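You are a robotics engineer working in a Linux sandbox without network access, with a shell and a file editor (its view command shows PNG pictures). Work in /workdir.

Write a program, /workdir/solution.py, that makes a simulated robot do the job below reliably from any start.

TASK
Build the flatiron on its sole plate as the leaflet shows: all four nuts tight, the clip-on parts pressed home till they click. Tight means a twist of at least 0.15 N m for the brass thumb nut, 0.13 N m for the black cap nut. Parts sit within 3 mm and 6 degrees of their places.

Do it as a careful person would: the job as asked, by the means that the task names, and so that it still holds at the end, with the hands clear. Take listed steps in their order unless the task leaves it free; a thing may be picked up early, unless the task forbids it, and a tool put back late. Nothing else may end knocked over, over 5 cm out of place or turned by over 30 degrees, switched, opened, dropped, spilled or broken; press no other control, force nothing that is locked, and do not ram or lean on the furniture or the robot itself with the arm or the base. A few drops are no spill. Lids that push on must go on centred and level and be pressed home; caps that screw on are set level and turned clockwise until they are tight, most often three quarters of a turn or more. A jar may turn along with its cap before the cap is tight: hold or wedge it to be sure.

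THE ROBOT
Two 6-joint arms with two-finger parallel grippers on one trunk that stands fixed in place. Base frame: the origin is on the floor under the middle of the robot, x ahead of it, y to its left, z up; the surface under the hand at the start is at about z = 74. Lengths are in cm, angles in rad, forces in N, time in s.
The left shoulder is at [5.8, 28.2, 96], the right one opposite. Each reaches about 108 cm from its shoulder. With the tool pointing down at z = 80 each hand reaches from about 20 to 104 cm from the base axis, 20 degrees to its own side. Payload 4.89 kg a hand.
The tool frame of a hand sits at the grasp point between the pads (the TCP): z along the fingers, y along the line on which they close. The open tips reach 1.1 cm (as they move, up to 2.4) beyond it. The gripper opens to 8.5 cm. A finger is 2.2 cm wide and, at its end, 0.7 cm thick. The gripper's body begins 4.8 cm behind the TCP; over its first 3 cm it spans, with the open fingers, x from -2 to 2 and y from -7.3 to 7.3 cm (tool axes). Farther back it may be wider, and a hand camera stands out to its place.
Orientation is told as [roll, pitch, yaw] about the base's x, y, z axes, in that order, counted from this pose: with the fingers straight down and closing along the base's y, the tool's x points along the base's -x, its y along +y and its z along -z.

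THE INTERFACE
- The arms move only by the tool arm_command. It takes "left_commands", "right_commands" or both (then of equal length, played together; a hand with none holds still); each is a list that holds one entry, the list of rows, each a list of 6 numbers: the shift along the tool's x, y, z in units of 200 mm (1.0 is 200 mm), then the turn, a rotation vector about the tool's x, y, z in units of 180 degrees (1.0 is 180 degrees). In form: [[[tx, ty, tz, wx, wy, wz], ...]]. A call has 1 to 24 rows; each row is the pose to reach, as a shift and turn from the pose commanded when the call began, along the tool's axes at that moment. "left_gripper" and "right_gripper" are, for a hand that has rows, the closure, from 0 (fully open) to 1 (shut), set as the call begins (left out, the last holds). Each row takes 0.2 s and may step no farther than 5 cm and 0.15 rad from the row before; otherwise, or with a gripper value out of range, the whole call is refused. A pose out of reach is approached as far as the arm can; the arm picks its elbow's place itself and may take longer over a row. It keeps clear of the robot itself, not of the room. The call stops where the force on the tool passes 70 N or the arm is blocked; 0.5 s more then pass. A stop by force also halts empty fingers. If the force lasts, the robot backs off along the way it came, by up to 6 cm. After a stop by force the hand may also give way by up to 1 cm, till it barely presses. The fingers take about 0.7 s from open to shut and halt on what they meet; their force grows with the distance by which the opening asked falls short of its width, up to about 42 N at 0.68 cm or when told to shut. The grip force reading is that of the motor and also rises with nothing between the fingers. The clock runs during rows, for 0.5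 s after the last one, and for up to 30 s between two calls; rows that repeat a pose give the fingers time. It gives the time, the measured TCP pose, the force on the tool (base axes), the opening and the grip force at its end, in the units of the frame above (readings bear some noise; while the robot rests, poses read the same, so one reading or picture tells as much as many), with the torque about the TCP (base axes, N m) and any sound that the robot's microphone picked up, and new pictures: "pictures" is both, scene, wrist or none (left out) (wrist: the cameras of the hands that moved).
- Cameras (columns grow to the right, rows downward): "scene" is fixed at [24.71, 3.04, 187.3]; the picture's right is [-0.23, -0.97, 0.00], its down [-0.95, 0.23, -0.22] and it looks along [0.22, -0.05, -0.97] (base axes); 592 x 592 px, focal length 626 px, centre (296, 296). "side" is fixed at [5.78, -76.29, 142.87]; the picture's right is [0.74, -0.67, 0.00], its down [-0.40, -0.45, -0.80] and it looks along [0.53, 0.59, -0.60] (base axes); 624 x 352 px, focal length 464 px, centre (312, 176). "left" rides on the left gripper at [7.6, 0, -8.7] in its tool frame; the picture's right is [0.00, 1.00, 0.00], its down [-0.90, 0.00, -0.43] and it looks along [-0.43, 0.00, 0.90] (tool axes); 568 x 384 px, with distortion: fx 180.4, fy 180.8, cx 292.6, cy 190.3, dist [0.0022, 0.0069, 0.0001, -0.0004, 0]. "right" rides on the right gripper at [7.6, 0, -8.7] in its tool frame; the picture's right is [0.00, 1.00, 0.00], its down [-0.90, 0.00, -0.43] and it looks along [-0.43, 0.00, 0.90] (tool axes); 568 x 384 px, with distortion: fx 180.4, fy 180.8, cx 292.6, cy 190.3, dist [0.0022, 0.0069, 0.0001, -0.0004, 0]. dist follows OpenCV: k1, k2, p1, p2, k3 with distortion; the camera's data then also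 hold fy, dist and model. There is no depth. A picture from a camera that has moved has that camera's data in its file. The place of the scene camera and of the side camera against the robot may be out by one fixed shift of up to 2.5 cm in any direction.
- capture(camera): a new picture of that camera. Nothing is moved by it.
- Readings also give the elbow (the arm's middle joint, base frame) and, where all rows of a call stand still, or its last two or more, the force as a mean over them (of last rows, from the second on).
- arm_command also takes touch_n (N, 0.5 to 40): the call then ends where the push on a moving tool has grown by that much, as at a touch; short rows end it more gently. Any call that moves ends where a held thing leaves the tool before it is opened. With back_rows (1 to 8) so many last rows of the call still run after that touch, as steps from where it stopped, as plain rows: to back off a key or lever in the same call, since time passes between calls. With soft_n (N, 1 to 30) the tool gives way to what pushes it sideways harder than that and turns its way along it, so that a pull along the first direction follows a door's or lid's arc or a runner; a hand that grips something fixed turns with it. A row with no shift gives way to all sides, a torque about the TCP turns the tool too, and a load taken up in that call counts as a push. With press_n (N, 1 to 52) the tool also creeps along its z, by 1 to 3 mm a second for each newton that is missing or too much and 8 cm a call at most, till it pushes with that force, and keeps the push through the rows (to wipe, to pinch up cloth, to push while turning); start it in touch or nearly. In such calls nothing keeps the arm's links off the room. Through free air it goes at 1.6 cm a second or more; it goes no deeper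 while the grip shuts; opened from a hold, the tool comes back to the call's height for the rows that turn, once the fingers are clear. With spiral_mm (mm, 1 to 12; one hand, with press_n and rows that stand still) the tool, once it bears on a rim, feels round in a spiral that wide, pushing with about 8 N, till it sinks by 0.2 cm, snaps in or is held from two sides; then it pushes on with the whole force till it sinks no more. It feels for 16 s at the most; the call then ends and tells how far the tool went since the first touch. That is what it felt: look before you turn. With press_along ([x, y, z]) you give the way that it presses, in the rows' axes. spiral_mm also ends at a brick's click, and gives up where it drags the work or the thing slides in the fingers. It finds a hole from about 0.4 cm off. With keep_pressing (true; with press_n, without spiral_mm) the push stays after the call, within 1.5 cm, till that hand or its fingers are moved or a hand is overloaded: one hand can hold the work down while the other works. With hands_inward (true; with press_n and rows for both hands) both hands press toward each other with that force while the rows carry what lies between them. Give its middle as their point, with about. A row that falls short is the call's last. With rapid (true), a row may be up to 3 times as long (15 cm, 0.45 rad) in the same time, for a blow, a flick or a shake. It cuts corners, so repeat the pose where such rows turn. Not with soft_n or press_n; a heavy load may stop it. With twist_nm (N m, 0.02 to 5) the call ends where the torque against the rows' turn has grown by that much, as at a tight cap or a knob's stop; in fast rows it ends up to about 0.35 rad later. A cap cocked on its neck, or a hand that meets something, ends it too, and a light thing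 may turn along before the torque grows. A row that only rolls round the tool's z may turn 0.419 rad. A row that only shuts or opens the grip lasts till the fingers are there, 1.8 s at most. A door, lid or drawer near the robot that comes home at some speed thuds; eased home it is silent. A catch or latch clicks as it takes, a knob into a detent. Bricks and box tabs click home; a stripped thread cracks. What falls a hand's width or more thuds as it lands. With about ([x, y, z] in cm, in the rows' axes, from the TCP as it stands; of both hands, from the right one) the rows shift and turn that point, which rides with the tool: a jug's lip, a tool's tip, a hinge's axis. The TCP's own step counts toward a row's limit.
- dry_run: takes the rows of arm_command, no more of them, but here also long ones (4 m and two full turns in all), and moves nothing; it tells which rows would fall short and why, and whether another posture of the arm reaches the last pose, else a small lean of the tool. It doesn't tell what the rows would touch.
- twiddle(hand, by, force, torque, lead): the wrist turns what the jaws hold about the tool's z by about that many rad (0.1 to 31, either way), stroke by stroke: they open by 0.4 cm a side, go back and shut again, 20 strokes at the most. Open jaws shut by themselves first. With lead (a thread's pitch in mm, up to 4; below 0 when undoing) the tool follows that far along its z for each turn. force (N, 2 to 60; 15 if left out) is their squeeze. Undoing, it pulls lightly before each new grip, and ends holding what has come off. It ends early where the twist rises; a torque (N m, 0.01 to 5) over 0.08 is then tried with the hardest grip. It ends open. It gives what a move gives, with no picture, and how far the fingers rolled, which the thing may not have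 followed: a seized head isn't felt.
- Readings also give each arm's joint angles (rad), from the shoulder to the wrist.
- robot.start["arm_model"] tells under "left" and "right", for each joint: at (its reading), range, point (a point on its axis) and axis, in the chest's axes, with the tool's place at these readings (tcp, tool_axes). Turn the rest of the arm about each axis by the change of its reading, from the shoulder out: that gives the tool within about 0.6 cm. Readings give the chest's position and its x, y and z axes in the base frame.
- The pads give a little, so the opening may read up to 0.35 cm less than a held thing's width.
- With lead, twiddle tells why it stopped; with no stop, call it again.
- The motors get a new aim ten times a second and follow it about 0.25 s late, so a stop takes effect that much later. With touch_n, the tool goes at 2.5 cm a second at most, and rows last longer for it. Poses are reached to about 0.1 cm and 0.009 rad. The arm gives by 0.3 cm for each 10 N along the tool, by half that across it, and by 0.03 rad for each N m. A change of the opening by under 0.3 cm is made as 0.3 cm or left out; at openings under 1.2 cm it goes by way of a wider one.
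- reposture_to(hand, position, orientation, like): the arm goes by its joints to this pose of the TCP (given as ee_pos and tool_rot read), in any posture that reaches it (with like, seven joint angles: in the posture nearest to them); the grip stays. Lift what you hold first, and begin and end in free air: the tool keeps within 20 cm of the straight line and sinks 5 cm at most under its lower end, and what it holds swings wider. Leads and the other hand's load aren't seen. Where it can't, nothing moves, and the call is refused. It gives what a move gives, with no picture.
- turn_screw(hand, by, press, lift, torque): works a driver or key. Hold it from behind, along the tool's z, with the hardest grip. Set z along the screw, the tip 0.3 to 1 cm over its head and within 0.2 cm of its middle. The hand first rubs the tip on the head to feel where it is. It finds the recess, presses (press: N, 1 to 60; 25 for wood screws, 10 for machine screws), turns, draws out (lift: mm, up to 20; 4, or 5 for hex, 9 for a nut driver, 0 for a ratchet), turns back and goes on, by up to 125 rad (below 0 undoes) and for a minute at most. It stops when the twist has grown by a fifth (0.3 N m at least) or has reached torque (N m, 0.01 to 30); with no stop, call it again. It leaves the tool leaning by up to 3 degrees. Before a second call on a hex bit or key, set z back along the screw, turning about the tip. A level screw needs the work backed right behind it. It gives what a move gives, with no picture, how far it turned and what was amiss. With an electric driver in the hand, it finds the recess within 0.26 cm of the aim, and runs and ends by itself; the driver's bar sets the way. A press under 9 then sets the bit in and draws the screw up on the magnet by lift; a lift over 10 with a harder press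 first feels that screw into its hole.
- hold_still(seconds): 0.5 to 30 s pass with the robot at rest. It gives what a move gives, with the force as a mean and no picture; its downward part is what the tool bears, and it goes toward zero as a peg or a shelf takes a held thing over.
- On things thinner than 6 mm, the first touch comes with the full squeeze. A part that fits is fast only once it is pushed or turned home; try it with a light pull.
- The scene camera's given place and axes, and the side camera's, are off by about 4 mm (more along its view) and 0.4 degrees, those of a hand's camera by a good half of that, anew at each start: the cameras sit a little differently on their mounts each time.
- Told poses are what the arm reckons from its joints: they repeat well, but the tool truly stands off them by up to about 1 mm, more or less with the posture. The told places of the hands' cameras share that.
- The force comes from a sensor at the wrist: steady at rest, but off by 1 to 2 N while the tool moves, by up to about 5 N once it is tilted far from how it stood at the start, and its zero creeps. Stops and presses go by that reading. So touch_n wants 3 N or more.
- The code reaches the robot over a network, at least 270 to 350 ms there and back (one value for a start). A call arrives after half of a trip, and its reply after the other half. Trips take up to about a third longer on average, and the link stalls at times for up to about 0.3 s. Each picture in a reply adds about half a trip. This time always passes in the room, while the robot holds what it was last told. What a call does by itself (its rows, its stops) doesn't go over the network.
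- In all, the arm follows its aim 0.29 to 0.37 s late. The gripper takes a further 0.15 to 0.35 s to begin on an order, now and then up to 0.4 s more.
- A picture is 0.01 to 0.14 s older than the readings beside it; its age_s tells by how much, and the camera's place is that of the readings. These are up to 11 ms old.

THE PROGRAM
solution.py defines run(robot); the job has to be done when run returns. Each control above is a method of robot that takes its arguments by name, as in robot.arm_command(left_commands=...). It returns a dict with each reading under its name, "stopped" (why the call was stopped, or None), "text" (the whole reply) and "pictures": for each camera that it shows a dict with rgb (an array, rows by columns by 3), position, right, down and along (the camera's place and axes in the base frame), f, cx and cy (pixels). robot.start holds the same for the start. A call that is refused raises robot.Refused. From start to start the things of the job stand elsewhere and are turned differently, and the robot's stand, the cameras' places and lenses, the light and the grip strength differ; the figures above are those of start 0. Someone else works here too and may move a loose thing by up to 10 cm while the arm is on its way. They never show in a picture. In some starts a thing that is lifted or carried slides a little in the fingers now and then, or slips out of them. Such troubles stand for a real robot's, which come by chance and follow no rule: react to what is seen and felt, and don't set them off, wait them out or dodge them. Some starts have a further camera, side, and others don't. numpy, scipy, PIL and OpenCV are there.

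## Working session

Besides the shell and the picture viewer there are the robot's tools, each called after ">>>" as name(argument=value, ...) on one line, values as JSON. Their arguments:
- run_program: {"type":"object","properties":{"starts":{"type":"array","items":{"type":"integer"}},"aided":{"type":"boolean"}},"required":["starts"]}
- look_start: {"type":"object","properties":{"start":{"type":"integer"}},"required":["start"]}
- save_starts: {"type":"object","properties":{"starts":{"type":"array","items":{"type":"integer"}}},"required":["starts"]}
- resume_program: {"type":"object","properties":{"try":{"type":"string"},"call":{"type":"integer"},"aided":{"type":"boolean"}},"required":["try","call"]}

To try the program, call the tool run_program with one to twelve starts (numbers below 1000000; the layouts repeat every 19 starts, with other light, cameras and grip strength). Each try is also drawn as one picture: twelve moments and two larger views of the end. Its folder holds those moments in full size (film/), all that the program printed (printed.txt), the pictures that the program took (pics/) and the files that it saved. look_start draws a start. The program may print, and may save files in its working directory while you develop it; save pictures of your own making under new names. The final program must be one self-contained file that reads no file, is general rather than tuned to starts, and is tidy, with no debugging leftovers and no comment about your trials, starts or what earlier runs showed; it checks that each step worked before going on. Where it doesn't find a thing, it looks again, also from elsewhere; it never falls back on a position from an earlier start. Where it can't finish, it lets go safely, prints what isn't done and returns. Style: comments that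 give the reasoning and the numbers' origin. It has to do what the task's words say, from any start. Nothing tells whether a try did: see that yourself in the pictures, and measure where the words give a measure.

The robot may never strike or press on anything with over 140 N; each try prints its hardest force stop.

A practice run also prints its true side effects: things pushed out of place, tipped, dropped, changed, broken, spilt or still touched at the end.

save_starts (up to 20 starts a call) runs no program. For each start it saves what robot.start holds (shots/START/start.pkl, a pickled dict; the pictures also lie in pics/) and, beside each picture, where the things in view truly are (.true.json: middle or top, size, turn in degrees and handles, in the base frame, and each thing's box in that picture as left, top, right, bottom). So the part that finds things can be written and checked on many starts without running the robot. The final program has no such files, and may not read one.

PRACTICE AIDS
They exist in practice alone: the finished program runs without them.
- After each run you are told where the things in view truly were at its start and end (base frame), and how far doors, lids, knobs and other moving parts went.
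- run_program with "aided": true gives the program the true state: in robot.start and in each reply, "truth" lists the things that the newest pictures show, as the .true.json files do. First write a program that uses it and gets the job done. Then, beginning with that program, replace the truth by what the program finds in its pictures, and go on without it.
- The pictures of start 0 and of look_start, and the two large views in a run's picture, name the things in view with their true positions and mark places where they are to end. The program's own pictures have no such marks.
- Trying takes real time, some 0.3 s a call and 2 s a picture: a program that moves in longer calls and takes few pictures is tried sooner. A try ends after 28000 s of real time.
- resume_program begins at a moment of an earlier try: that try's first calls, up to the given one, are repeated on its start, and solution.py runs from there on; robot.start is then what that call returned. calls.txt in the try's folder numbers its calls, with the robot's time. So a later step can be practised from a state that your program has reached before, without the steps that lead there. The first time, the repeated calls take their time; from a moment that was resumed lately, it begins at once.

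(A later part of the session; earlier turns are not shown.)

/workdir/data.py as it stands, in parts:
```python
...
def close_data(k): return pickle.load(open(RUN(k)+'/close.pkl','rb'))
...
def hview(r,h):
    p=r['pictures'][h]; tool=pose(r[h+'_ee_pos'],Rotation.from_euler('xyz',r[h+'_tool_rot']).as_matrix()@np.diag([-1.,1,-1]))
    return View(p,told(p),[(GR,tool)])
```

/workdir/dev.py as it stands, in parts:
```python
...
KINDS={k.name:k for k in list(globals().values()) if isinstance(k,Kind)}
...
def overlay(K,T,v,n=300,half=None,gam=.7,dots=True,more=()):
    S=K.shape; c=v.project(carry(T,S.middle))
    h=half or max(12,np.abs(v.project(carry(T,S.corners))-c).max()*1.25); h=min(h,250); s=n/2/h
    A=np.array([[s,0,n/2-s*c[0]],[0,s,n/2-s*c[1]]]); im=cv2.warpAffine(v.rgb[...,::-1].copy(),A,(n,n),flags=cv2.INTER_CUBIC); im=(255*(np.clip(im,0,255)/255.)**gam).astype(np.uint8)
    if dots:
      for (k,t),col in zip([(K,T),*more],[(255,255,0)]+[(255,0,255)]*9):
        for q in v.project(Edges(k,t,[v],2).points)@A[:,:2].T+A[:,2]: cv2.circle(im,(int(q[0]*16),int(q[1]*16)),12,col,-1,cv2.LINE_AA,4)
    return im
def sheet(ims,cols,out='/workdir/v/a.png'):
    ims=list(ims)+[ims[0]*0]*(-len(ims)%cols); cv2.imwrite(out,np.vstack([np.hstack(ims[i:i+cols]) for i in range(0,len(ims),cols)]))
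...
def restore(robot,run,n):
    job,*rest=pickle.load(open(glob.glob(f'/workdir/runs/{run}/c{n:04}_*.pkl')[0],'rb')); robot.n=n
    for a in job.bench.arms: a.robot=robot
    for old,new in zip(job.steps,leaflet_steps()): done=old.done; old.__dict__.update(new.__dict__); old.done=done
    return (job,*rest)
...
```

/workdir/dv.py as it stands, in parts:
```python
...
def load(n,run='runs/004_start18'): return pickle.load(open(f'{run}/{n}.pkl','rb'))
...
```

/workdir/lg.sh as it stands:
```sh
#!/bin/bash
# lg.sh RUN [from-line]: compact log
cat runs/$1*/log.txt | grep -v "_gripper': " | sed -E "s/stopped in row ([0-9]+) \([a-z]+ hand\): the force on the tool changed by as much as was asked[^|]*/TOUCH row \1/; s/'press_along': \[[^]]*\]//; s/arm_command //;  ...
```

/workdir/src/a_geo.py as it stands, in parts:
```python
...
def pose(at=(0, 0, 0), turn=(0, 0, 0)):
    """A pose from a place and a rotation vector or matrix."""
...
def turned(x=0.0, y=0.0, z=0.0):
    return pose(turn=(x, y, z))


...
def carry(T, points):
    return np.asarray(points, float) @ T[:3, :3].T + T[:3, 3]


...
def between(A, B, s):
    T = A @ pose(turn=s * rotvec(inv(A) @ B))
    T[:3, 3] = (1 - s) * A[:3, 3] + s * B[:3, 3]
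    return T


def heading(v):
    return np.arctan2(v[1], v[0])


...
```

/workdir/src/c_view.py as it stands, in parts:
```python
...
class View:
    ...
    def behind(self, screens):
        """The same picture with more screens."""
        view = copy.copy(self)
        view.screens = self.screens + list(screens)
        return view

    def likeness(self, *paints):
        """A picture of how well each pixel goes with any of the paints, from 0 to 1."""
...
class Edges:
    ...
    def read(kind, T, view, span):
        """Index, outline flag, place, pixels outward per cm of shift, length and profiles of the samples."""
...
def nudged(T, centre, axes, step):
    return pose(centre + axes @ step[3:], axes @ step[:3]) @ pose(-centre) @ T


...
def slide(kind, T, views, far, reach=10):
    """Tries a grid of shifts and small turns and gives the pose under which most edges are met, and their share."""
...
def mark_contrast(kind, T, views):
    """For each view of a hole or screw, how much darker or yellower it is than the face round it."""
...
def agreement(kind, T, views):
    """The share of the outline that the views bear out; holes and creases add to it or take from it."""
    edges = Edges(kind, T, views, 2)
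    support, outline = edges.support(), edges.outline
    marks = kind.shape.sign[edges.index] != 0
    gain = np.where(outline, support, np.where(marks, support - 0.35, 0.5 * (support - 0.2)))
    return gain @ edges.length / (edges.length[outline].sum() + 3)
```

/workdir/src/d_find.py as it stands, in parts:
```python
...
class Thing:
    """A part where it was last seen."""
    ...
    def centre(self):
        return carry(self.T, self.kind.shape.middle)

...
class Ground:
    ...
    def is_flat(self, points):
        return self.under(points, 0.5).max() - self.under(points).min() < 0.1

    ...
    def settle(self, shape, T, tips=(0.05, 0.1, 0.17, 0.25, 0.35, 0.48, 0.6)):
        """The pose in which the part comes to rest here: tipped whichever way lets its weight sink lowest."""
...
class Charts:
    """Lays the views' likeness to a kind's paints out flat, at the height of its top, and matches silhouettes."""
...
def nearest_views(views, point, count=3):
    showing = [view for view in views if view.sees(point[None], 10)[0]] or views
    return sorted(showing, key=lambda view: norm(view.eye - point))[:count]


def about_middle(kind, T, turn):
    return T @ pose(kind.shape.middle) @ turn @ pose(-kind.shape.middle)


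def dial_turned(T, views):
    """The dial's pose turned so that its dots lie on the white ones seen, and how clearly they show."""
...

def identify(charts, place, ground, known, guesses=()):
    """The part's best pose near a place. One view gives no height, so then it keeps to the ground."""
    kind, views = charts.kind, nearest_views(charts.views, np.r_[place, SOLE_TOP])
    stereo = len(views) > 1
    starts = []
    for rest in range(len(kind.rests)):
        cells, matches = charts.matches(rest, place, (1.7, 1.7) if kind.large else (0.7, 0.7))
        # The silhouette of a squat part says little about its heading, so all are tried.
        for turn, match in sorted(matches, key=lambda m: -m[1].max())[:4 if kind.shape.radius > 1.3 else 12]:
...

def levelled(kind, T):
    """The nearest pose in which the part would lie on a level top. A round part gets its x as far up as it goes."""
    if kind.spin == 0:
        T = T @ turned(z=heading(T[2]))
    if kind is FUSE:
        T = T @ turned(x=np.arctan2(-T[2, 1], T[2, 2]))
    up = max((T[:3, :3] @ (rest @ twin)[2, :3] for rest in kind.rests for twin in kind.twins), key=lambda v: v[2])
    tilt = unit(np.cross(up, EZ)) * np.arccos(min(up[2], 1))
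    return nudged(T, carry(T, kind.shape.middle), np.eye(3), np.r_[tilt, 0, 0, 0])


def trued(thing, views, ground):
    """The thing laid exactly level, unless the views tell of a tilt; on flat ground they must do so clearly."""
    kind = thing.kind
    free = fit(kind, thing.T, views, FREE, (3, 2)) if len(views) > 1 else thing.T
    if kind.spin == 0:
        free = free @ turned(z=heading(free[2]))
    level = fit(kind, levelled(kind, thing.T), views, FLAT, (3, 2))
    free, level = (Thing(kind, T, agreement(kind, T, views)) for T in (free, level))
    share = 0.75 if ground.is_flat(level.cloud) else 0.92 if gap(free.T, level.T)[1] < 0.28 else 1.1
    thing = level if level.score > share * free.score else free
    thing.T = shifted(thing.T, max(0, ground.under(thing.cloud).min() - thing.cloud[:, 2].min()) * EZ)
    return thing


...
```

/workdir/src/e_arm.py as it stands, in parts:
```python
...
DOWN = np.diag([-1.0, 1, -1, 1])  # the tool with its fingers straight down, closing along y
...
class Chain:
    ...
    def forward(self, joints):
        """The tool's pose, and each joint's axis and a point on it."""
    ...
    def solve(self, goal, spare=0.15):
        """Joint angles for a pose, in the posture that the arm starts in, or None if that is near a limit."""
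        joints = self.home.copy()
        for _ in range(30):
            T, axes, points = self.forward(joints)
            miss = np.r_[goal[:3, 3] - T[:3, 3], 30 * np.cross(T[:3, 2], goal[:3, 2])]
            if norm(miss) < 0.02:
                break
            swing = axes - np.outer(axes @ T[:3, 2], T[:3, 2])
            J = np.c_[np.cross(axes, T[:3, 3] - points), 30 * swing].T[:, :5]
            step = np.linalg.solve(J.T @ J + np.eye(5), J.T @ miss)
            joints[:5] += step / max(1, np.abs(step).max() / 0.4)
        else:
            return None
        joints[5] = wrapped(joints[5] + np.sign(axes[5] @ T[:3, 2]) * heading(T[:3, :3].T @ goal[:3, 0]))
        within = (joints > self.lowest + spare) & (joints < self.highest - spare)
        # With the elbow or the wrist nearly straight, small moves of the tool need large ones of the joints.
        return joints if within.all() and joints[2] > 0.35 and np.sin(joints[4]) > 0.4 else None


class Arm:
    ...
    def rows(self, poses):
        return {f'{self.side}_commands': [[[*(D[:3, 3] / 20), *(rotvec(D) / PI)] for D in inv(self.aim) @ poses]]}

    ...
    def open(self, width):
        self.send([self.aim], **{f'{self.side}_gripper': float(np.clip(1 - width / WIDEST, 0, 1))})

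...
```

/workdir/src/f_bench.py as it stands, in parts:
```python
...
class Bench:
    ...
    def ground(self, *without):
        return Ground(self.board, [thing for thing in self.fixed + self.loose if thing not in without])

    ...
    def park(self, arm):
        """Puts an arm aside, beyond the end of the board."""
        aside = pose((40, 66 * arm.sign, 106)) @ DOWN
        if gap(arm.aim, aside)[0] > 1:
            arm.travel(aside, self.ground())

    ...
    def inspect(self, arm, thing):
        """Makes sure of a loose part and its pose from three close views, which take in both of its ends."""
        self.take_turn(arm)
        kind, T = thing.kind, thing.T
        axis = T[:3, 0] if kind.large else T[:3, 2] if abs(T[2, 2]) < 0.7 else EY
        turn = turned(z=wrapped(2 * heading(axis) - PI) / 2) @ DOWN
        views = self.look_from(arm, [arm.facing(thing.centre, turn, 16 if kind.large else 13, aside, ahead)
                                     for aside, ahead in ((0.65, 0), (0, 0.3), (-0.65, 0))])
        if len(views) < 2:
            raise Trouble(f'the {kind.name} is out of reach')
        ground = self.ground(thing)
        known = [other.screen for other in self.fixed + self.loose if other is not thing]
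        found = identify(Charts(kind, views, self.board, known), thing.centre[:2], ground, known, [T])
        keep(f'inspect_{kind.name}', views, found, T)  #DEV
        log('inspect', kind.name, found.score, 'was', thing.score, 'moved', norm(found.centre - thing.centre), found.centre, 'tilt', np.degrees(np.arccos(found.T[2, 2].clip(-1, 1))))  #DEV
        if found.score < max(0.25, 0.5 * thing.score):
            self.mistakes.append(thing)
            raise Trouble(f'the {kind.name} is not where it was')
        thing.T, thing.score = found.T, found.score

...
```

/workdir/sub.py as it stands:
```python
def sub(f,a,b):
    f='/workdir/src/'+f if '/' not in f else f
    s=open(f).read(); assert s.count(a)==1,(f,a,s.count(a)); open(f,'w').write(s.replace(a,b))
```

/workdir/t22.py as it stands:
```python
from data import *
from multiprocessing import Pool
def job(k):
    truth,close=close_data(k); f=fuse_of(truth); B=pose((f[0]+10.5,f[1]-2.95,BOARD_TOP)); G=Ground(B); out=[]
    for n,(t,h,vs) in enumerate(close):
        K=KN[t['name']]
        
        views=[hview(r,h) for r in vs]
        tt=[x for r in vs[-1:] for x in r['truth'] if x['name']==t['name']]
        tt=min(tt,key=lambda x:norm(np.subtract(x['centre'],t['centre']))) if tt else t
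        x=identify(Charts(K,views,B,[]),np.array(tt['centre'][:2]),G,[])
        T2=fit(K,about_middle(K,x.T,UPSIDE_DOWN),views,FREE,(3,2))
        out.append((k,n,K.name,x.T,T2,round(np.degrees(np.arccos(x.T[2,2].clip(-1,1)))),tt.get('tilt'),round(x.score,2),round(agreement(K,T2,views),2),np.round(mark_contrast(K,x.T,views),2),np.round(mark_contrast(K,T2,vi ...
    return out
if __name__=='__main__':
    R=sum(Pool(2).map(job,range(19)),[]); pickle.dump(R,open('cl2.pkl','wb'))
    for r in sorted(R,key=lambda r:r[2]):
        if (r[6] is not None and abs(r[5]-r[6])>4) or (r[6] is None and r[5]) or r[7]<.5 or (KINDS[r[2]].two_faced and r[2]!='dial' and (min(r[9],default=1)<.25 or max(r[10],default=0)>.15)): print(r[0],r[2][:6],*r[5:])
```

```bash
cd /workdir; python - <<'E'
from sub import sub
sub('d_find.py','''def levelled(kind, T):
    """The nearest pose in which the part would lie on a level top. A round part gets its x as far up as it goes."""
    if kind.spin == 0:
        T = T @ turned(z=heading(T[2]))
    if kind is FUSE:
        T = T @ turned(x=np.arctan2(-T[2, 1], T[2, 2]))
''','''def spun(kind, T):
    """A round part turned about its own axis until its y is level."""
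    if kind is FUSE:
        return T @ turned(x=np.arctan2(-T[2, 1], T[2, 2]))
    return T if kind.spin else T @ turned(z=heading(T[2]))


def levelled(kind, T):
    """The nearest pose in which the part would lie on a level top."""
    T = spun(kind, T)
''')
sub('d_find.py','''    free = fit(kind, thing.T, views, FREE, (3, 2)) if len(views) > 1 else thing.T
    if kind.spin == 0:
        free = free @ turned(z=heading(free[2]))
''','''    free = spun(kind, fit(kind, thing.T, views, FREE, (3, 2)) if len(views) > 1 else thing.T)
''')
E
cat > t23.py <<'E'
from data import *
R=pickle.load(open('cl2.pkl','rb')); ims=[]
for a in sys.argv[1:]:
  name,k=a.split(':')
  r=min((r for r in R if r[2].startswith(name) and r[0]==int(k)),key=lambda r:r[7])
  t,h,vs=close_data(r[0])[1][r[1]]
  for q in vs: 
            im=overlay(KINDS[r[2]],r[3],hview(q,h),250,gam=.7,half=float(os.environ.get('H',0)) or None); cv2.putText(im,a,(2,12),0,.4,(0,255,0),1); ims.append(im)
sheet(ims,6)
E
H=45 python t23.py brass:3 brass:10 cord:2 dial:3 dial:16 heel:2 lamp:9 term:8
```

```text
(no output)
```

View /workdir/v/a.png

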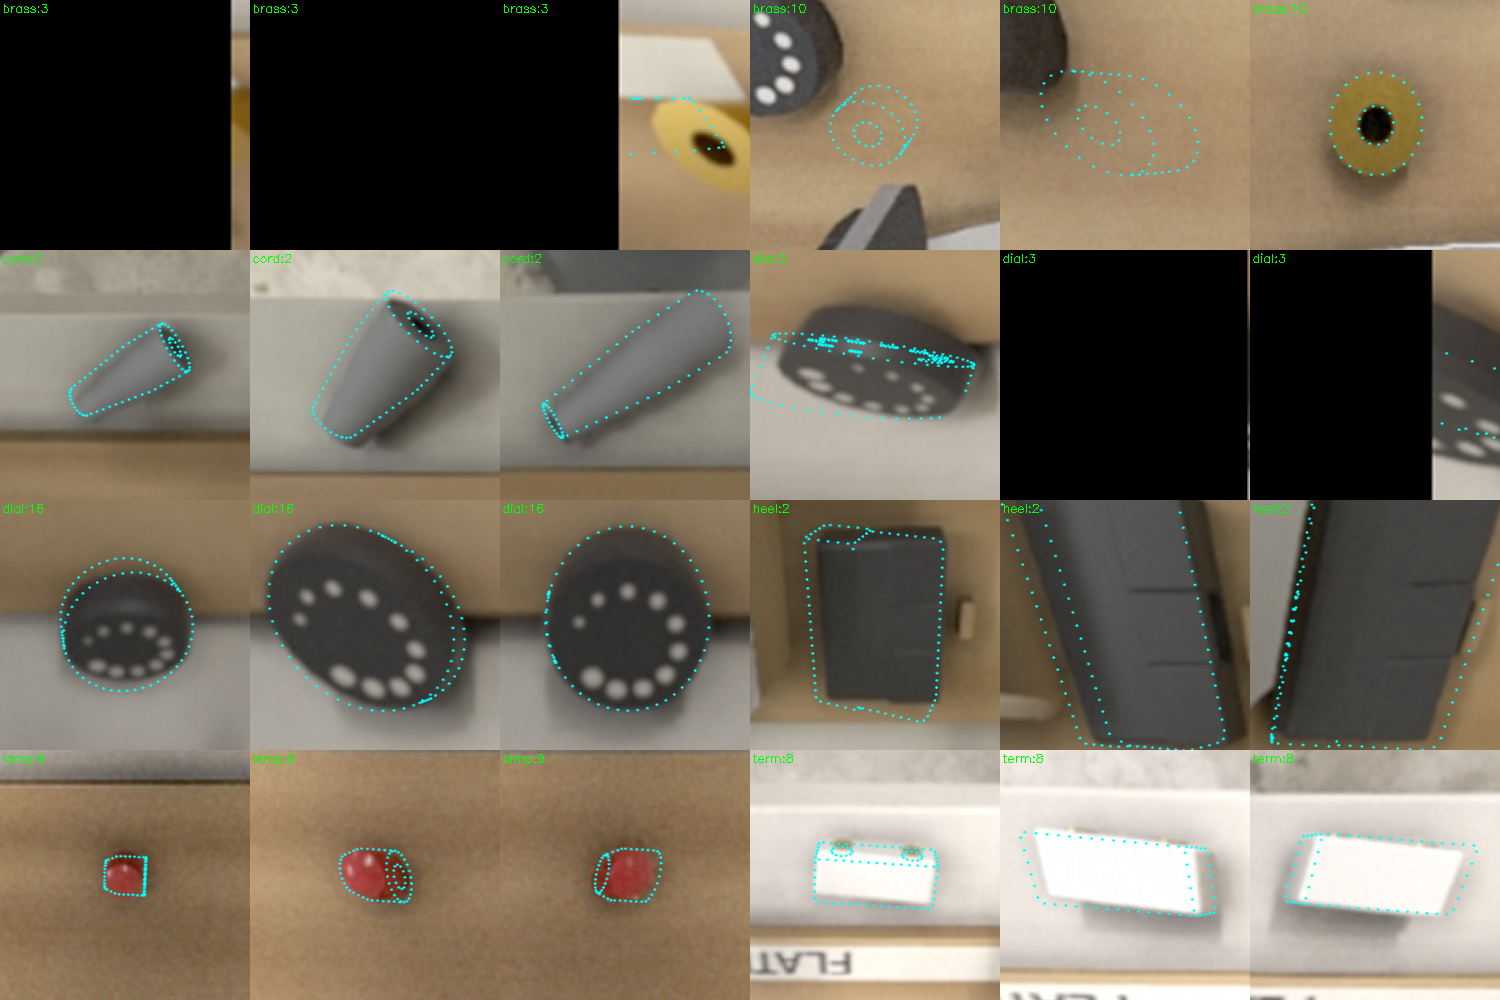

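```bash
cd /workdir; python - <<'E'
s=open('/workdir/src/d_find.py').read()
a=s.index('def identify('); b=s.index('def spun(')
s=s[:a]+'''def first_guesses(charts, place, ground, views):
    """Poses on the ground near a place whose silhouettes match: the best few, and the best for each way to lie."""
    kind = charts.kind
    found = []
    for rest in range(len(kind.rests)):
        cells, matches = charts.matches(rest, place, (1.7, 1.7) if kind.large else (0.7, 0.7))
        starts = []
        # The silhouette of a squat part says little about its heading, so all are tried.
        for turn, match in sorted(matches, key=lambda m: -m[1].max())[:4 if kind.shape.radius > 1.3 else 12]:
            T = pose(cells[np.unravel_index(match.argmax(), match.shape)]) @ turn @ pose(-kind.shape.middle)
            starts.append(ground.settle(kind.shape, T))
            if gap(T, starts[-1])[1] > 0.15:
                starts.append(ground.settle(kind.shape, T, tips=()))
        slid = sorted((slide(kind, T, views, 0.8 if kind.large else 0.5) for T in starts), key=lambda s: -s[1])
        found += [(T, share + (k == 0)) for k, (T, share) in enumerate(slid)]
    return [T for T, _ in sorted(found, key=lambda f: -f[1])[:7]]


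def identify(charts, place, ground, known, guess=None):
    """The part's best pose near a place. One view gives no height, so then it keeps to the ground.

    With an earlier guess to be checked, the search is thorough: it also tries other tilts and heights.
    """
    kind, views = charts.kind, nearest_views(charts.views, np.r_[place, SOLE_TOP])
    views = [view.behind((shape, T) for shape, T in known
                         if shape in (COVER.shape, HANDLE.shape, PRESSURE_PLATE.shape, DECK.shape, HEATER.shape)
                         and norm(T[:2, 3] - place) < 18) for view in views]

    def fitted(T, reaches=(5, 3, 2)):
        flat = ground.is_flat(carry(T, kind.shape.corners)) and gap(spun(kind, T), levelled(kind, T))[1] < 0.06
        slack = (0.05, 0.05, 0.5, 1, 1, 0.01) if len(views) < 2 else FLAT if flat else FREE
        T = fit(kind, T, views, slack, reaches)
        return Thing(kind, T, agreement(kind, T, views))

    def merit(thing):
        # True holes and screws have a contrast of 0.3 to 1.4, plain faces one of less than 0.2.
        contrasts = mark_contrast(kind, thing.T, views) if kind.two_faced and kind is not DIAL else []
        return thing.score + sum(np.clip(contrast - 0.2, -0.1, 0.1) for contrast in contrasts)

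    def right_way_up(thing):
        """Turned over, a part may have much the same silhouette: only holes, screws or dots tell."""
        twins = [thing.T, about_middle(kind, thing.T, UPSIDE_DOWN)]
        if kind is DIAL:
            top, clear = max((dial_turned(T, views) for T in twins), key=lambda found: found[1])
            return fitted(top if clear > 0.1 else min(twins, key=lambda T: T[2, 2]), (3, 2))
        return max(thing, fitted(twins[1], (3, 2)), key=merit) if kind.two_faced else thing

    things = [fitted(T) for T in first_guesses(charts, place, ground, views)]
    best = max(things, key=lambda thing: thing.score)
    if guess is None:
        return trued(right_way_up(best), views, ground)
    tilt = 0.12 if kind.large else 0.45
    steps = np.diag([tilt, tilt, 0.5 * tilt, 0.4, 0.4, 0.5])
    things += [fitted(guess)] + [fitted(nudged(best.T, best.centre, np.eye(3), step)) for step in (*steps, *-steps)]
    return trued(max(map(right_way_up, things), key=merit), views, ground)


'''+s[b:]
open('/workdir/src/d_find.py','w').write(s)
from sub import sub
sub('f_bench.py',"ground, known, [T])","ground, known, T)")
sub('./t22.py',"x=identify(Charts(K,views,B,[]),np.array(tt['centre'][:2]),G,[])","x=identify(Charts(K,views,B,[]),np.array(tt['centre'][:2]),G,[],pose(np.add(tt['centre'],(3,3,0))))")
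sub('./t22.py',"r[7]<.5 ","r[7]<(.35 if r[2]=='cover' else .5) ")
E
time python t22.py | cut -c1-150
```

```text
3 brass  86 0 0.39 0.26 [] []
10 brass  0 0 0.26 0.26 [-0.03 -0.01  1.07] [-0.03 -0.01  1.07]
2 cord g 97 97 0.33 0.19 [0.91] []
14 cord g 97 97 0.6 0.18 [0.2] []
16 cord g 97 97 0.52 0.18 [] [0.26 0.38]
17 cord g 97 97 0.73 0.3 [-0.03] []
3 dial 158 27 0.38 0.18 [] [-0.14 -0.16  0.03 -0.14  0.02  0.01 -0.09 -0.01 -0.01  0.03 -0.13  0.06]
1 heel r 90 90 0.69 0.55 [] [0.17]
3 heel r 90 90 0.66 0.41 [] [0.13 0.3 ]
4 heel r 90 90 0.7 0.56 [0.11] [0.06]
11 heel r 90 90 0.62 0.57 [0.03] [0.05]
13 heel r 90 90 0.7 0.57 [0.23] []
14 heel r 90 90 0.68 0.44 [0.48] [0.24]
18 heel r 90 90 0.65 0.53 [0.16] []
6 lamp 90 None 0.65 0.44 [0.24] []
9 lamp 90 None 0.41 0.43 [-0.14] [0.28]
10 lamp 136 None -0.04 0.06 [-0.37  0.15  0.04] []
12 lamp 1 None 0.81 0.43 [] [ 0.07 -0.06  0.01]
13 lamp 1 None 0.79 0.54 [] [ 0.03  0.01 -0.03]
16 lamp 0 None 0.74 0.31 [] [-0.    0.19 -0.06]
16 pressu 8 7 0.45 0.34 [1.38 0.64 1.82 0.86 1.02 1.39] []
8 termin 90 90 0.46 0.5 [0.45 0.39] []
real	1m27.588s
user	2m36.057s
sys	0m0.652s
```

```bash
cd /workdir; cat > t25.py <<'E'
from data import *
R=pickle.load(open('cl2.pkl','rb')); ims=[]
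r=[r for r in R if r[2]=='lamp' and r[0]==9][0]
t,h,vs=close_data(9)[1][r[1]]; views=[hview(q,h) for q in vs]
c=carry(r[3],LAMP.shape.middle); print(c,t,[v.eye for v in views])
for dz in(-.6,-.3,0,.3):
    T=fit(LAMP,pose(c-LAMP.shape.middle+dz*EZ),views,FLAT); print(T[:3,3],[round(agreement(LAMP,T,[v]),2) for v in views])
ims=[overlay(LAMP,T,v,250,half=25) for v in views]+[cv2.cvtColor(overlay(LAMP,T,type('V',(),dict(project=v.project,rgb=np.dstack([v.likeness('red')*255]*3))),250,half=25,dots=False),cv2.COLOR_BGR2RGB) for v in views]
sheet(ims,6)
E
python t25.py
```

```text
[46.619 19.822 75.544] {'name': 'lamp', 'centre': [np.float64(46.94499564788933), np.float64(21.162098720190595), np.float64(75.7)], 'foot_top_z': [74.9, 76.3], 'size': [1.3, 1.3, 1.3]} [array([39.91, 21.07, 91.59]), array([46.88, 28.64, 91.61]), array([46.87, 13.63, 91.62])]
[46.614 19.813 74.918] [np.float64(0.74), np.float64(0.67), np.float64(0.81)]
[46.614 19.811 74.929] [np.float64(0.76), np.float64(0.66), np.float64(0.82)]
[46.614 19.811 74.935] [np.float64(0.76), np.float64(0.66), np.float64(0.81)]
[46.614 19.813 74.943] [np.float64(0.77), np.float64(0.66), np.float64(0.81)]
```

View /workdir/v/a.png

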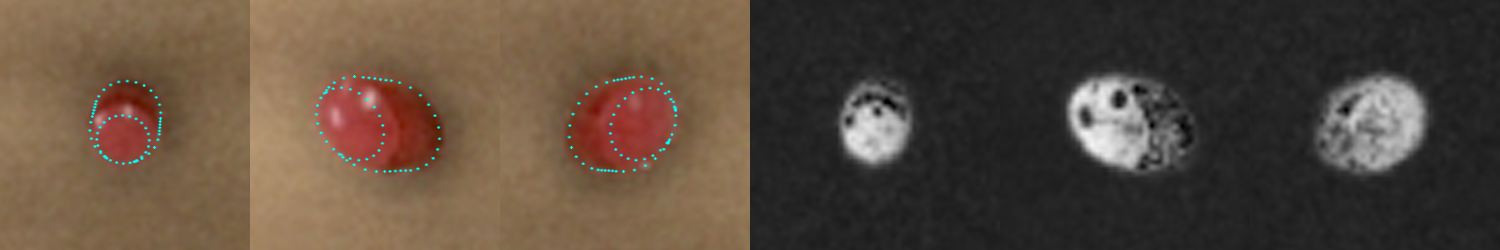

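```bash
cd /workdir; python - <<'E'
from sub import sub
sub('d_find.py',"""    things += [fitted(guess)] + [fitted(nudged(best.T, best.centre, np.eye(3), step)) for step in (*steps, *-steps)]
""","""    others = [nudged(best.T, best.centre, np.eye(3), step) for step in (*steps, *-steps)]
    things += map(fitted, [guess] + others + first_guesses(charts, best.centre[:2], ground, views))
""")
sub('e_arm.py',"""        joints = self.home.copy()
""","""        if carry(goal, -30 * EZ)[0] < 18:  # the wrist would meet the trunk
            return None
        joints = self.home.copy()
""")
E
cat > solution.py <<'E'
import sys; sys.path.insert(0,'/workdir')
from dev import *
@guarded
def run(robot):
    j,=restore(robot,'016_start20',252); b=j.bench
    arm=b.left; out=[]; rng=np.random.default_rng(0)
    for k in range(260):
        az=rng.uniform(0,2*PI) if k%3==0 else rng.uniform(PI/2,3*PI/2); tilt=rng.uniform(.4,1.15)
        T=pose((rng.uniform(33,50),rng.uniform(-15,50),rng.uniform(77,88)),tilt*np.array([-np.sin(az),np.cos(az),0]))@turned(z=az+rng.choice([0,PI]))@DOWN
        mid=pose((55,T[1,3],100))@pose(turn=T[:3,:3])
        ps=[between(arm.aim,mid,.5),mid,between(mid,T,.5),between(mid,T,.75),T]
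        try: r=robot._r.dry_run(**arm.rows(ps)); out.append((T,r['text']))
        except robot.Refused as e: out.append((T,'REF '+str(e)))
    pickle.dump(out,open('dry.pkl','wb'))
    for step in j.steps:
        if not step.done: j.do(step)
    for a in b.arms: b.park(a)
E
```

```text
(no output)
```

>>> resume_program(try="016_start20", call=252, aided=true)

```text
start 20: the program ran to its end; ended at 982 s after 321 calls; force stops 0; side effects: none; picture: runs/017_start20/film.png
truly, at the start (base frame, cm): heating element middle [45.0, 26.3, 76.0], turned -90.0 degrees; insulating plate middle [55.5, 26.3, 76.0], turned -90.0 degrees; pressure plate middle [57.3, 15.3, 75.5], turned 54.0 degrees; steel cover middle [69.8, -27.4, 76.6], turned 92.0 degrees; handle deck middle [53.8, -32.4, 76.1], turned -90.0 degrees; brass thumb nut middle [48.3, -0.3, 75.4], turned 177.0 degrees; brass thumb nut middle [41.5, -4.0, 75.4], turned -115.0 degrees; thermal fuse middle [45.5, -0.5, 76.1], turned -90.0 degrees; terminal block middle [41.0, 10.9, 75.4], turned 161.0 degrees; thermostat middle [46.8, -16.3, 75.8], turned 177.0 degrees; black cap nut middle [70.0, 18.2, 75.7], turned 108.0 degrees; black cap nut middle [65.4, -10.4, 75.7], turned 93.0 degrees; heat dial middle [47.6, -7.0, 75.5], turned -16.0 degrees; iron handle middle [38.4, -34.4, 76.3], turned 87.0 degrees; heel rest middle [71.5, -11.1, 75.6], turned 169.0 degrees; cord guard middle [53.1, -16.8, 75.6], turned -77.0 degrees
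truly, at the end (base frame, cm): heating element middle [57.4, -2.7, 75.8], turned -90.0 degrees; insulating plate middle [57.4, -2.6, 76.2], turned -90.0 degrees; pressure plate middle [57.4, -2.6, 77.0], turned -90.0 degrees; steel cover middle [69.8, -27.4, 76.6], turned 92.0 degrees; handle deck middle [53.8, -32.4, 76.1], turned -90.0 degrees; brass thumb nut middle [57.4, -7.1, 77.5], turned 143.0 degrees; brass thumb nut middle [57.5, 1.7, 77.5], turned -145.0 degrees; thermal fuse middle [45.5, -0.5, 76.1], turned -90.0 degrees; terminal block middle [57.4, 4.0, 77.7], turned -90.0 degrees; thermostat middle [46.8, -16.3, 75.8], turned 177.0 degrees; black cap nut middle [70.0, 18.2, 75.7], turned 108.0 degrees; black cap nut middle [65.4, -10.4, 75.7], turned 93.0 degrees; heat dial middle [47.6, -7.0, 75.5], turned -16.0 degrees; iron handle middle [38.4, -34.4, 76.3], turned 87.0 degrees; heel rest middle [71.5, -11.1, 75.6], turned 170.0 degrees; cord guard middle [53.3, -16.8, 75.6], turned -6.0 degrees
crash
```

```bash
cd /workdir; ./lg.sh 017 | tail -42; python - <<'E'
from dev import *
out=pickle.load(open(glob.glob('runs/017*/dry.pkl')[0],'rb'))
print(out[0][1]); 
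import collections
print(collections.Counter(''.join(c for c in t if not c.isdigit())[:260] for T,t in out).most_common(6))
E
```

```text
[259 873s] inspect terminal block 0.758 was 0.724 moved 0.053 [40.997 10.902 75.472] tilt 90.000
[263 881s] hover terminal block 0.736 [-0.075  0.047 -0.   ]
  [264 884s] {'touch_n': 5.0} -> [39.59, 11.38, 77.34] w=4.84 F=[0.8, 0.4, 0.3] M=[-0.08, 0.16, -0.05] 
[267 890s] held terminal block 0.735 0.742 shift [ 0.004  0.005 -0.015] turn [ 0.003  0.01  -0.004]
  [269 898s] {'touch_n': 5.0} -> [44.4, 11.61, 77.67] w=3.4 F=[0.0, -1.7, 2.6] M=[0.14, -0.11, -0.14] TOUCH row 14
[277 911s] inspect terminal block 0.932 was 0.758 moved 0.299 [43.095 11.615 75.612] tilt 0.000
[280 916s] hover terminal block 0.976 [-0.002 -0.005 -0.   ]
  [281 919s] {'touch_n': 5.0} -> [43.09, 11.6, 77.96] w=4.76 F=[0.0, -0.5, 0.8] M=[0.05, 0.0, 0.0] 
[284 924s] held terminal block 0.859 0.949 shift [-0.027  0.001 -0.027] turn [0.    0.009 0.   ]
[288 934s] parent pressure plate 0.480 [57.432 -2.663 76.429] [-0.095  0.055 -0.004] -1.575
[290 938s] held terminal block 0.645 0.844 shift [ 0.    -0.001  0.064] turn [ 0.    -0.026  0.   ]
  [294 945s] {'touch_n': 5.0} -> [57.42, 3.99, 80.19] w=3.4 F=[0.1, -0.2, 1.6] M=[0.02, -0.02, -0.01] TOUCH row 11
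[294 945s] lowered [-0.048  0.061  0.066] [ 0.1 -0.2  1.6]
  [295 949s] {'press_n': 20, } -> [57.46, 3.98, 80.04] w=3.4 F=[-3.3, 3.7, 23.4] M=[0.04, 0.07, -0.05] heard: snap
[295 949s] pressed [ 0.004  0.044 -0.084]
[301 960s] PLACED terminal block 0.869 [-0.073  0.051  0.004] [ 0.036 -0.023  0.002]
[307 970s] inspect fuse 0.905 was 0.749 moved 0.062 [45.513 -0.493 76.177] tilt 0.000
[310 976s] hover fuse 0.859 [0.015 0.    0.   ]
  [311 978s] {'touch_n': 5.0} -> [45.49, -0.49, 77.58] w=2.28 F=[0.2, -0.5, 0.8] M=[0.05, 0.05, 0.01] 
[313 982s] CRASH Traceback (most recent call last):
  File "/workdir/dev.py", line 48, in run
  try: f(Proxy(robot))
  ~^^^^^^^^^^^^^^
  File "solution.py", line 16, in run
  if not step.done: j.do(step)
  ~~~~^^^^^^
  File "/workdir/src/h_task.py", line 221, in do
  plan = self.fetch(step)
  File "/workdir/src/h_task.py", line 117, in fetch
  self.pick(arm, thing, plan.pick)
  ~~~~~~~~~^^^^^^^^^^^^^^^^^^^^^^^
  File "/workdir/src/h_task.py", line 69, in pick
  raise Trouble(f'the fingers missed the {kind.name}')
dev.Trouble: the fingers missed the fuse

left hand would fall short: row 2, 3, 4, 5 (row 2: the arm would meet the other arm; short by 30.7 cm and 0.401 rad; another posture of the arm reaches the last pose)
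[('every row is in reach', 86), ('left hand would fall short: row , , ,  (row : the arm would meet the other arm; short by . cm and . rad; another posture of the arm reaches the last pose)', 78), ('left hand would fall short: row ,  (row : the arm would meet the other arm; short by . cm and . rad; another posture of the arm reaches the last pose)', 11), ("left hand would fall short: row ,  (row : the arm would meet the robot's body; short by . cm and . rad; another posture of the arm reaches the last pose)", 8), ('left hand would fall short: row , , ,  (row : the arm would meet the other arm; short by . cm and . rad; no clear posture reaches the last pose from here; it does with the tool turned by [., -., -.] rad about the base axes)', 7), ('left hand would fall short: row , , ,  (row : the arm would meet the other arm; short by . cm and . rad; no clear posture reaches the last pose from here)', 7)]
```

```bash
cd /workdir; grep -n "^      \[31[0-3]" runs/017*/log.txt | cut -c1-250; python - <<'E'
from dev import *
class R: start=pickle.load(open('shots/0/start.pkl','rb'))
arm=Arm(R,'left')
out=pickle.load(open(glob.glob('runs/017*/dry.pkl')[0],'rb'))
rows=[]
for T,t in out:
    if 'other arm' in t: continue
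    bad='body' in t
    rows.append((carry(T,-30*EZ),bad,T,t))
for p,bad,T,t in sorted(rows,key=lambda r:r[0][0])[:48]:
    print(p.round(0),'BAD' if bad else 'ok ' if 'every' in t else '?',T[:3,3].round(0),'camup %.1f'%T[2,0],t[27:130] if 'every' not in t else '')
E
```

```text
26:      [311 978s] arm_command {'touch_n': 5.0} -> [45.49, -0.49, 77.58] w=2.28 F=[0.2, -0.5, 0.8] M=[0.05, 0.05, 0.01] 
27:      [312 980s] arm_command {'left_gripper': 1.0} -> [45.52, -0.48, 77.58] w=1.4 F=[1.8, -0.7, 0.9] M=[0.07, -0.07, 0.04] 
28:      [313 982s] arm_command {'left_gripper': 0.731764705882353} -> [45.5, -0.49, 77.57] w=2.28 F=[0.1, -0.3, 0.2] M=[0.02, 0.03, -0.01] 
[ 8. 37. 97.] BAD [33. 32. 81.] camup -0.9  row 3, 4, 5 (row 3: the arm would meet the robot's body; short by 7.5 cm and 0.0 rad; no clear posture
[ 9. 53. 96.] BAD [33. 43. 81.] camup 0.9  row 3, 4, 5 (row 3: the arm would meet the robot's body; short by 7.0 cm and 0.0 rad; no clear posture
[10. 27. 98.] ? [38. 28. 85.] camup 0.9  row 2, 3, 4, 5 (row 2: joint 6 at its end (1 is at the shoulder); short by 0.3 cm and 0.035 rad; no cl
[11. 40. 95.] BAD [33. 26. 80.] camup -0.9  row 3, 4, 5 (row 3: the arm would meet the robot's body; short by 6.5 cm and 0.0 rad; no clear posture
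[12.  9. 92.] ok  [33. 24. 78.] camup -0.9 
[12. 34. 92.] BAD [37. 26. 78.] camup 0.9  row 3, 4, 5 (row 3: the arm would meet the robot's body; short by 3.7 cm and 0.0 rad; no clear posture
[13. 38. 97.] BAD [39. 40. 83.] camup -0.9  row 3, 4, 5 (row 3: the arm would meet the robot's body; short by 5.2 cm and 0.0 rad; no clear posture
[14. 36. 92.] ? [37. 50. 77.] camup 0.9  row 3, 4, 5 (row 3: joint 6 at its end (1 is at the shoulder); short by 10.8 cm and 0.017 rad; no clea
[ 15.  22. 107.] BAD [35. 15. 86.] camup -0.7  row 5 (row 5: the arm would meet the robot's body; short by 0.9 cm and 0.0 rad; no clear posture reach
[ 17.  13. 101.] ok  [35. 31. 86.] camup 0.9 
[ 18.  34. 107.] BAD [37. 39. 84.] camup -0.7  row 4, 5 (row 4: the arm would meet the robot's body; short by 5.2 cm and 0.0 rad; no clear posture re
[18. 21. 92.] BAD [44. 24. 77.] camup -0.9  row 5 (row 5: the arm would meet the robot's body; short by 4.3 cm and 0.0 rad; no clear posture reach
[18. 57. 96.] BAD [41. 43. 82.] camup 0.9  row 3, 4, 5 (row 3: the arm would meet the robot's body; short by 0.4 cm and 0.0 rad; another posture 
[ 19.  33. 101.] BAD [38. 24. 81.] camup -0.7  row 4, 5 (row 4: the arm would meet the robot's body; short by 4.9 cm and 0.0 rad; another posture of 
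[ 19.  42. 104.] BAD [34. 45. 79.] camup -0.5  row 4, 5 (row 4: the arm would meet the robot's body; short by 5.9 cm and 0.0 rad; no clear posture re
[ 19.  38. 103.] BAD [42. 46. 86.] camup -0.8  row 4, 5 (row 4: the arm would meet the robot's body; short by 4.9 cm and 0.0 rad; no clear posture re
[ 20.  57. 104.] BAD [38. 48. 81.] camup -0.7  row 4, 5 (row 4: the arm would meet the robot's body; short by 0.8 cm and 0.0 rad; another posture of 
[ 20.  60. 100.] BAD [41. 44. 85.] camup 0.9  row 5 (row 5: the arm would meet the robot's body; short by 3.3 cm and 0.0 rad; no clear posture reach
[ 20.  25. 101.] ? [40. 23. 78.] camup 0.7  row 2, 3, 4, 5 (row 2: joint 6 at its end (1 is at the shoulder); short by 1.2 cm and 0.087 rad; no cl
[ 21.  66. 105.] ok  [36. 50. 85.] camup -0.7 
[ 21.  40. 106.] BAD [39. 39. 82.] camup -0.6  row 4, 5 (row 4: the arm would meet the robot's body; short by 4.7 cm and 0.0 rad; another posture of 
[21. 31. 91.] ? [48. 25. 79.] camup 0.9  row 5 (row 5: joint 4, 6 at its end (1 is at the shoulder); short by 5.4 cm and 0.0 rad; another postu
[ 21.  46. 103.] BAD [39. 33. 84.] camup 0.7  row 4, 5 (row 4: the arm would meet the robot's body; short by 4.9 cm and 0.0 rad; no clear posture re
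[ 22.  46. 100.] BAD [41. 38. 79.] camup 0.7  row 4, 5 (row 4: the arm would meet the robot's body; short by 6.2 cm and 0.0 rad; another posture of 
[22. 60. 95.] BAD [39. 39. 82.] camup 0.9  row 5 (row 5: the arm would meet the robot's body; short by 1.8 cm and 0.0 rad; no clear posture reach
[22. 44. 92.] BAD [39. 23. 78.] camup -0.9  row 3, 4, 5 (row 3: the arm would meet the robot's body; short by 0.3 cm and 0.0 rad; another posture 
[ 23.  24. 110.] BAD [35. 34. 84.] camup -0.5  row 5 (row 5: the arm would meet the robot's body; short by 2.7 cm and 0.0 rad; no clear posture reach
[ 23.  37. 104.] BAD [43. 42. 83.] camup -0.7  row 4, 5 (row 4: the arm would meet the robot's body; short by 3.3 cm and 0.0 rad; another posture of 
[ 23.  28. 111.] BAD [38. 21. 86.] camup 0.6  row 5 (row 5: the arm would meet the robot's body; short by 2.2 cm and 0.0 rad; no clear posture reach
[23. 51. 92.] BAD [47. 41. 78.] camup 0.9  row 3, 4, 5 (row 3: the arm would meet the robot's body; short by 1.5 cm and 0.0 rad; no clear posture
[ 23.  56. 108.] BAD [41. 48. 86.] camup 0.7  row 5 (row 5: the arm would meet the robot's body; short by 3.4 cm and 0.0 rad; no clear posture reach
[23. 17. 96.] ok  [47. 23. 78.] camup 0.8 
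[23. 23. 99.] ok  [47. 36. 87.] camup -0.9 
[23. 17. 96.] ok  [38. 37. 79.] camup -0.8 
[ 23.  49. 106.] BAD [40. 41. 82.] camup 0.6  row 4, 5 (row 4: the arm would meet the robot's body; short by 1.8 cm and 0.0 rad; another posture of 
[23. 29. 99.] BAD [44. 34. 78.] camup 0.7  row 5 (row 5: the arm would meet the robot's body; short by 2.7 cm and 0.0 rad; no clear posture reach
[ 24.  16. 110.] ok  [34. 29. 86.] camup 0.6 
[ 24.  48. 103.] BAD [46. 46. 83.] camup 0.7  row 4, 5 (row 4: the arm would meet the robot's body; short by 3.0 cm and 0.0 rad; another posture of 
[ 24.  29. 102.] ok  [42. 14. 84.] camup -0.8 
[ 25.  42. 105.] BAD [49. 40. 88.] camup 0.8  row 4, 5 (row 4: the arm would meet the robot's body; short by 0.7 cm and 0.0 rad; no clear posture re
[ 25.  37. 110.] BAD [43. 30. 87.] camup 0.6  row 5 (row 5: the arm would meet the robot's body; short by 4.0 cm and 0.0 rad; another posture of the
[25. 10. 96.] ok  [44. 25. 78.] camup -0.8 
[ 25.  14. 107.] ok  [37. 26. 82.] camup 0.6 
[ 25.  18. 104.] ok  [41. 29. 81.] camup 0.6 
[25. 34. 96.] BAD [48. 20. 81.] camup -0.9  row 5 (row 5: the arm would meet the robot's body; short by 0.7 cm and 0.0 rad; no clear posture reach
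[ 25.  20. 100.] ok  [49. 34. 86.] camup -0.9 
[ 26.  58. 107.] BAD [34. 49. 80.] camup 0.4  row 5 (row 5: the arm would meet the robot's body; short by 1.6 cm and 0.0 rad; no clear posture reach
[ 26.  25. 101.] ok  [45. 40. 83.] camup 0.8 
```

```bash
cd /workdir; python - <<'E'
from sub import sub
sub('e_arm.py',"""        if carry(goal, -30 * EZ)[0] < 18:  # the wrist would meet the trunk
            return None
""","")
from dev import *
class R: start=pickle.load(open('shots/0/start.pkl','rb'))
arm=Arm(R,'left'); print(arm.chain.points,arm.chain.axes,arm.chain.lowest,arm.chain.highest,arm.chain.home)
out=pickle.load(open(glob.glob('runs/017*/dry.pkl')[0],'rb'))
rows=[]
for T,t in out:
    if 'other arm' in t or 'joint' in t: continue
    q=arm.chain.solve(T,0)
    if q is None: continue
    _,ax,pts=arm.chain.forward(q)
    rows.append((q[2],'BAD' if 'body' in t else 'ok',q.round(2),norm(pts[3,:2]-pts[0,:2]).round(0),norm(pts[4,:2]-pts[0,:2]).round(0),t.split('short by')[-1][:8]))
for r in sorted(rows,key=lambda r:-r[0])[:52]: print(*r[1:])
E
```

```text
[[  6.01  42.    95.99]
 [  5.78  28.2   95.99]
 [  4.54  41.32 138.46]
 [ 42.72  40.68 129.61]
 [ 42.5   27.98 129.61]
 [ 52.51  27.82 119.61]] [[ 0.     0.    -1.   ]
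 [ 0.017  1.     0.   ]
 [ 0.017  1.     0.   ]
 [-0.017 -1.     0.   ]
 [ 1.    -0.017  0.   ]
 [-0.    -0.001  1.   ]] [-2.967 -1.658  0.035 -1.152 -2.967 -3.054] [2.967 1.955 2.862 4.765 2.967 3.054] [ 0.017 -0.034  1.833  1.799  1.571  0.017]
BAD [-1.14 -0.22  2.86  2.68  0.85  1.65] 10.0 17.0  3.4 cm 
BAD [-0.58  0.53  2.85  4.21  1.07  2.72] 12.0 18.0  0.7 cm 
BAD [-0.49  0.9   2.84  4.12  0.78  2.09] 11.0 18.0  1.3 cm 
BAD [0.14 0.04 2.83 3.3  1.97 0.71] 12.0 18.0  2.7 cm 
BAD [-1.29 -0.13  2.83  2.12  0.63  0.89] 11.0 18.0  3.3 cm 
BAD [-0.96  1.24  2.82  4.42  0.52  1.97] 9.0 16.0  1.5 cm 
BAD [0.1  0.07 2.82 3.47 1.42 2.91] 13.0 19.0  2.2 cm 
BAD [-0.13  0.24  2.81  3.58  1.22 -0.54] 14.0 19.0  2.0 cm 
BAD [-1.21  0.12  2.81  2.09  0.7   0.6 ] 13.0 19.0  1.8 cm 
BAD [-1.15 -0.17  2.81  2.47  1.2   1.14] 12.0 18.0  1.6 cm 
BAD [0.47 0.44 2.8  4.03 1.67 0.1 ] 14.0 20.0  0.9 cm 
BAD [-0.14 -0.    2.8   3.08  1.16 -0.94] 13.0 19.0  0.8 cm 
BAD [-0.19  0.15  2.79  3.24  1.18  2.25] 14.0 20.0  0.6 cm 
ok [-0.55  0.06  2.78  2.73  0.95 -1.74] 14.0 20.0 every ro
BAD [-0.08  0.94  2.76  4.49  1.69 -3.03] 14.0 19.0  2.7 cm 
ok [-0.58  0.52  2.76  3.77  0.88  2.26] 16.0 21.0 every ro
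ok [-0.4   0.56  2.76  3.78  1.84  0.49] 16.0 21.0 every ro
ok [-0.02  0.77  2.76  4.09  2.12  0.7 ] 15.0 20.0 every ro
ok [-0.18  0.04  2.76  2.73  1.12 -1.73] 15.0 20.0 every ro
ok [-0.79 -0.18  2.76  2.1   0.8  -2.21] 13.0 19.0 every ro
ok [-0.1  -0.05  2.75  2.7   0.92 -1.58] 15.0 20.0 every ro
ok [ 0.59  0.46  2.73  3.54  2.57 -1.97] 17.0 22.0 every ro
ok [ 0.11  0.68  2.73  4.25  1.11 -0.38] 16.0 21.0 every ro
ok [0.06 0.15 2.72 3.31 1.98 0.68] 17.0 22.0 every ro
ok [-0.81 -0.22  2.71  1.9   0.69  0.85] 14.0 20.0 every ro
ok [ 0.04  0.71  2.71  4.22  2.12 -2.67] 17.0 22.0 every ro
ok [-0.73  0.01  2.71  2.35  1.13  0.83] 17.0 21.0 every ro
ok [-0.62  0.43  2.69  3.44  1.14 -0.9 ] 18.0 23.0 every ro
ok [-0.03  0.33  2.69  3.28  1.08  2.08] 18.0 23.0 every ro
ok [0.34 0.83 2.69 3.98 2.49 1.02] 17.0 22.0 every ro
ok [-1.39 -0.2   2.68  1.89  0.93 -2.42] 16.0 20.0 every ro
ok [-0.55  0.29  2.68  2.93  0.98 -1.65] 19.0 23.0 every ro
ok [ 0.33  0.46  2.67  3.61  2.1  -2.38] 19.0 23.0 every ro
ok [-0.11  0.15  2.67  3.21  2.07  0.87] 19.0 23.0 every ro
ok [0.07 0.32 2.67 2.96 2.69 1.6 ] 19.0 23.0 every ro
ok [ 0.07  0.58  2.67  3.49  2.48 -1.87] 19.0 23.0 every ro
ok [0.11 0.21 2.67 3.22 2.19 1.02] 19.0 23.0 every ro
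ok [ 0.42 -0.02  2.67  2.81  2.16 -1.86] 18.0 22.0 every ro
ok [-1.   -0.39  2.66  1.73  1.04 -2.45] 14.0 19.0 every ro
ok [-0.28  0.1   2.66  3.16  1.93  0.69] 19.0 23.0 every ro
ok [0.2  0.01 2.66 2.85 2.14 1.24] 18.0 23.0 every ro
ok [ 0.05  0.67  2.66  3.72  2.32 -2.11] 19.0 23.0 every ro
ok [-0.33  0.66  2.65  4.    1.66 -3.03] 19.0 24.0 every ro
ok [0.13 0.8  2.65 4.51 2.11 0.28] 19.0 23.0 every ro
BAD [-0.1   1.01  2.65  4.62  1.   -0.36] 17.0 21.0  0.7 cm 
ok [-0.03  0.33  2.64  3.49  1.29 -0.45] 20.0 24.0 every ro
ok [-0.86  0.26  2.64  1.99  0.97  0.41] 20.0 24.0 every ro
ok [-0.04  0.06  2.64  2.67  2.03  1.64] 19.0 24.0 every ro
ok [0.82 0.83 2.62 3.67 2.64 1.33] 19.0 23.0 every ro
ok [ 0.47  0.19  2.61  2.99  2.13 -1.91] 21.0 25.0 every ro
ok [-0.95  0.4   2.61  2.02  0.94  0.37] 22.0 26.0 every ro
ok [-0.79  0.01  2.61  1.99  1.    0.64] 20.0 24.0 every ro
```

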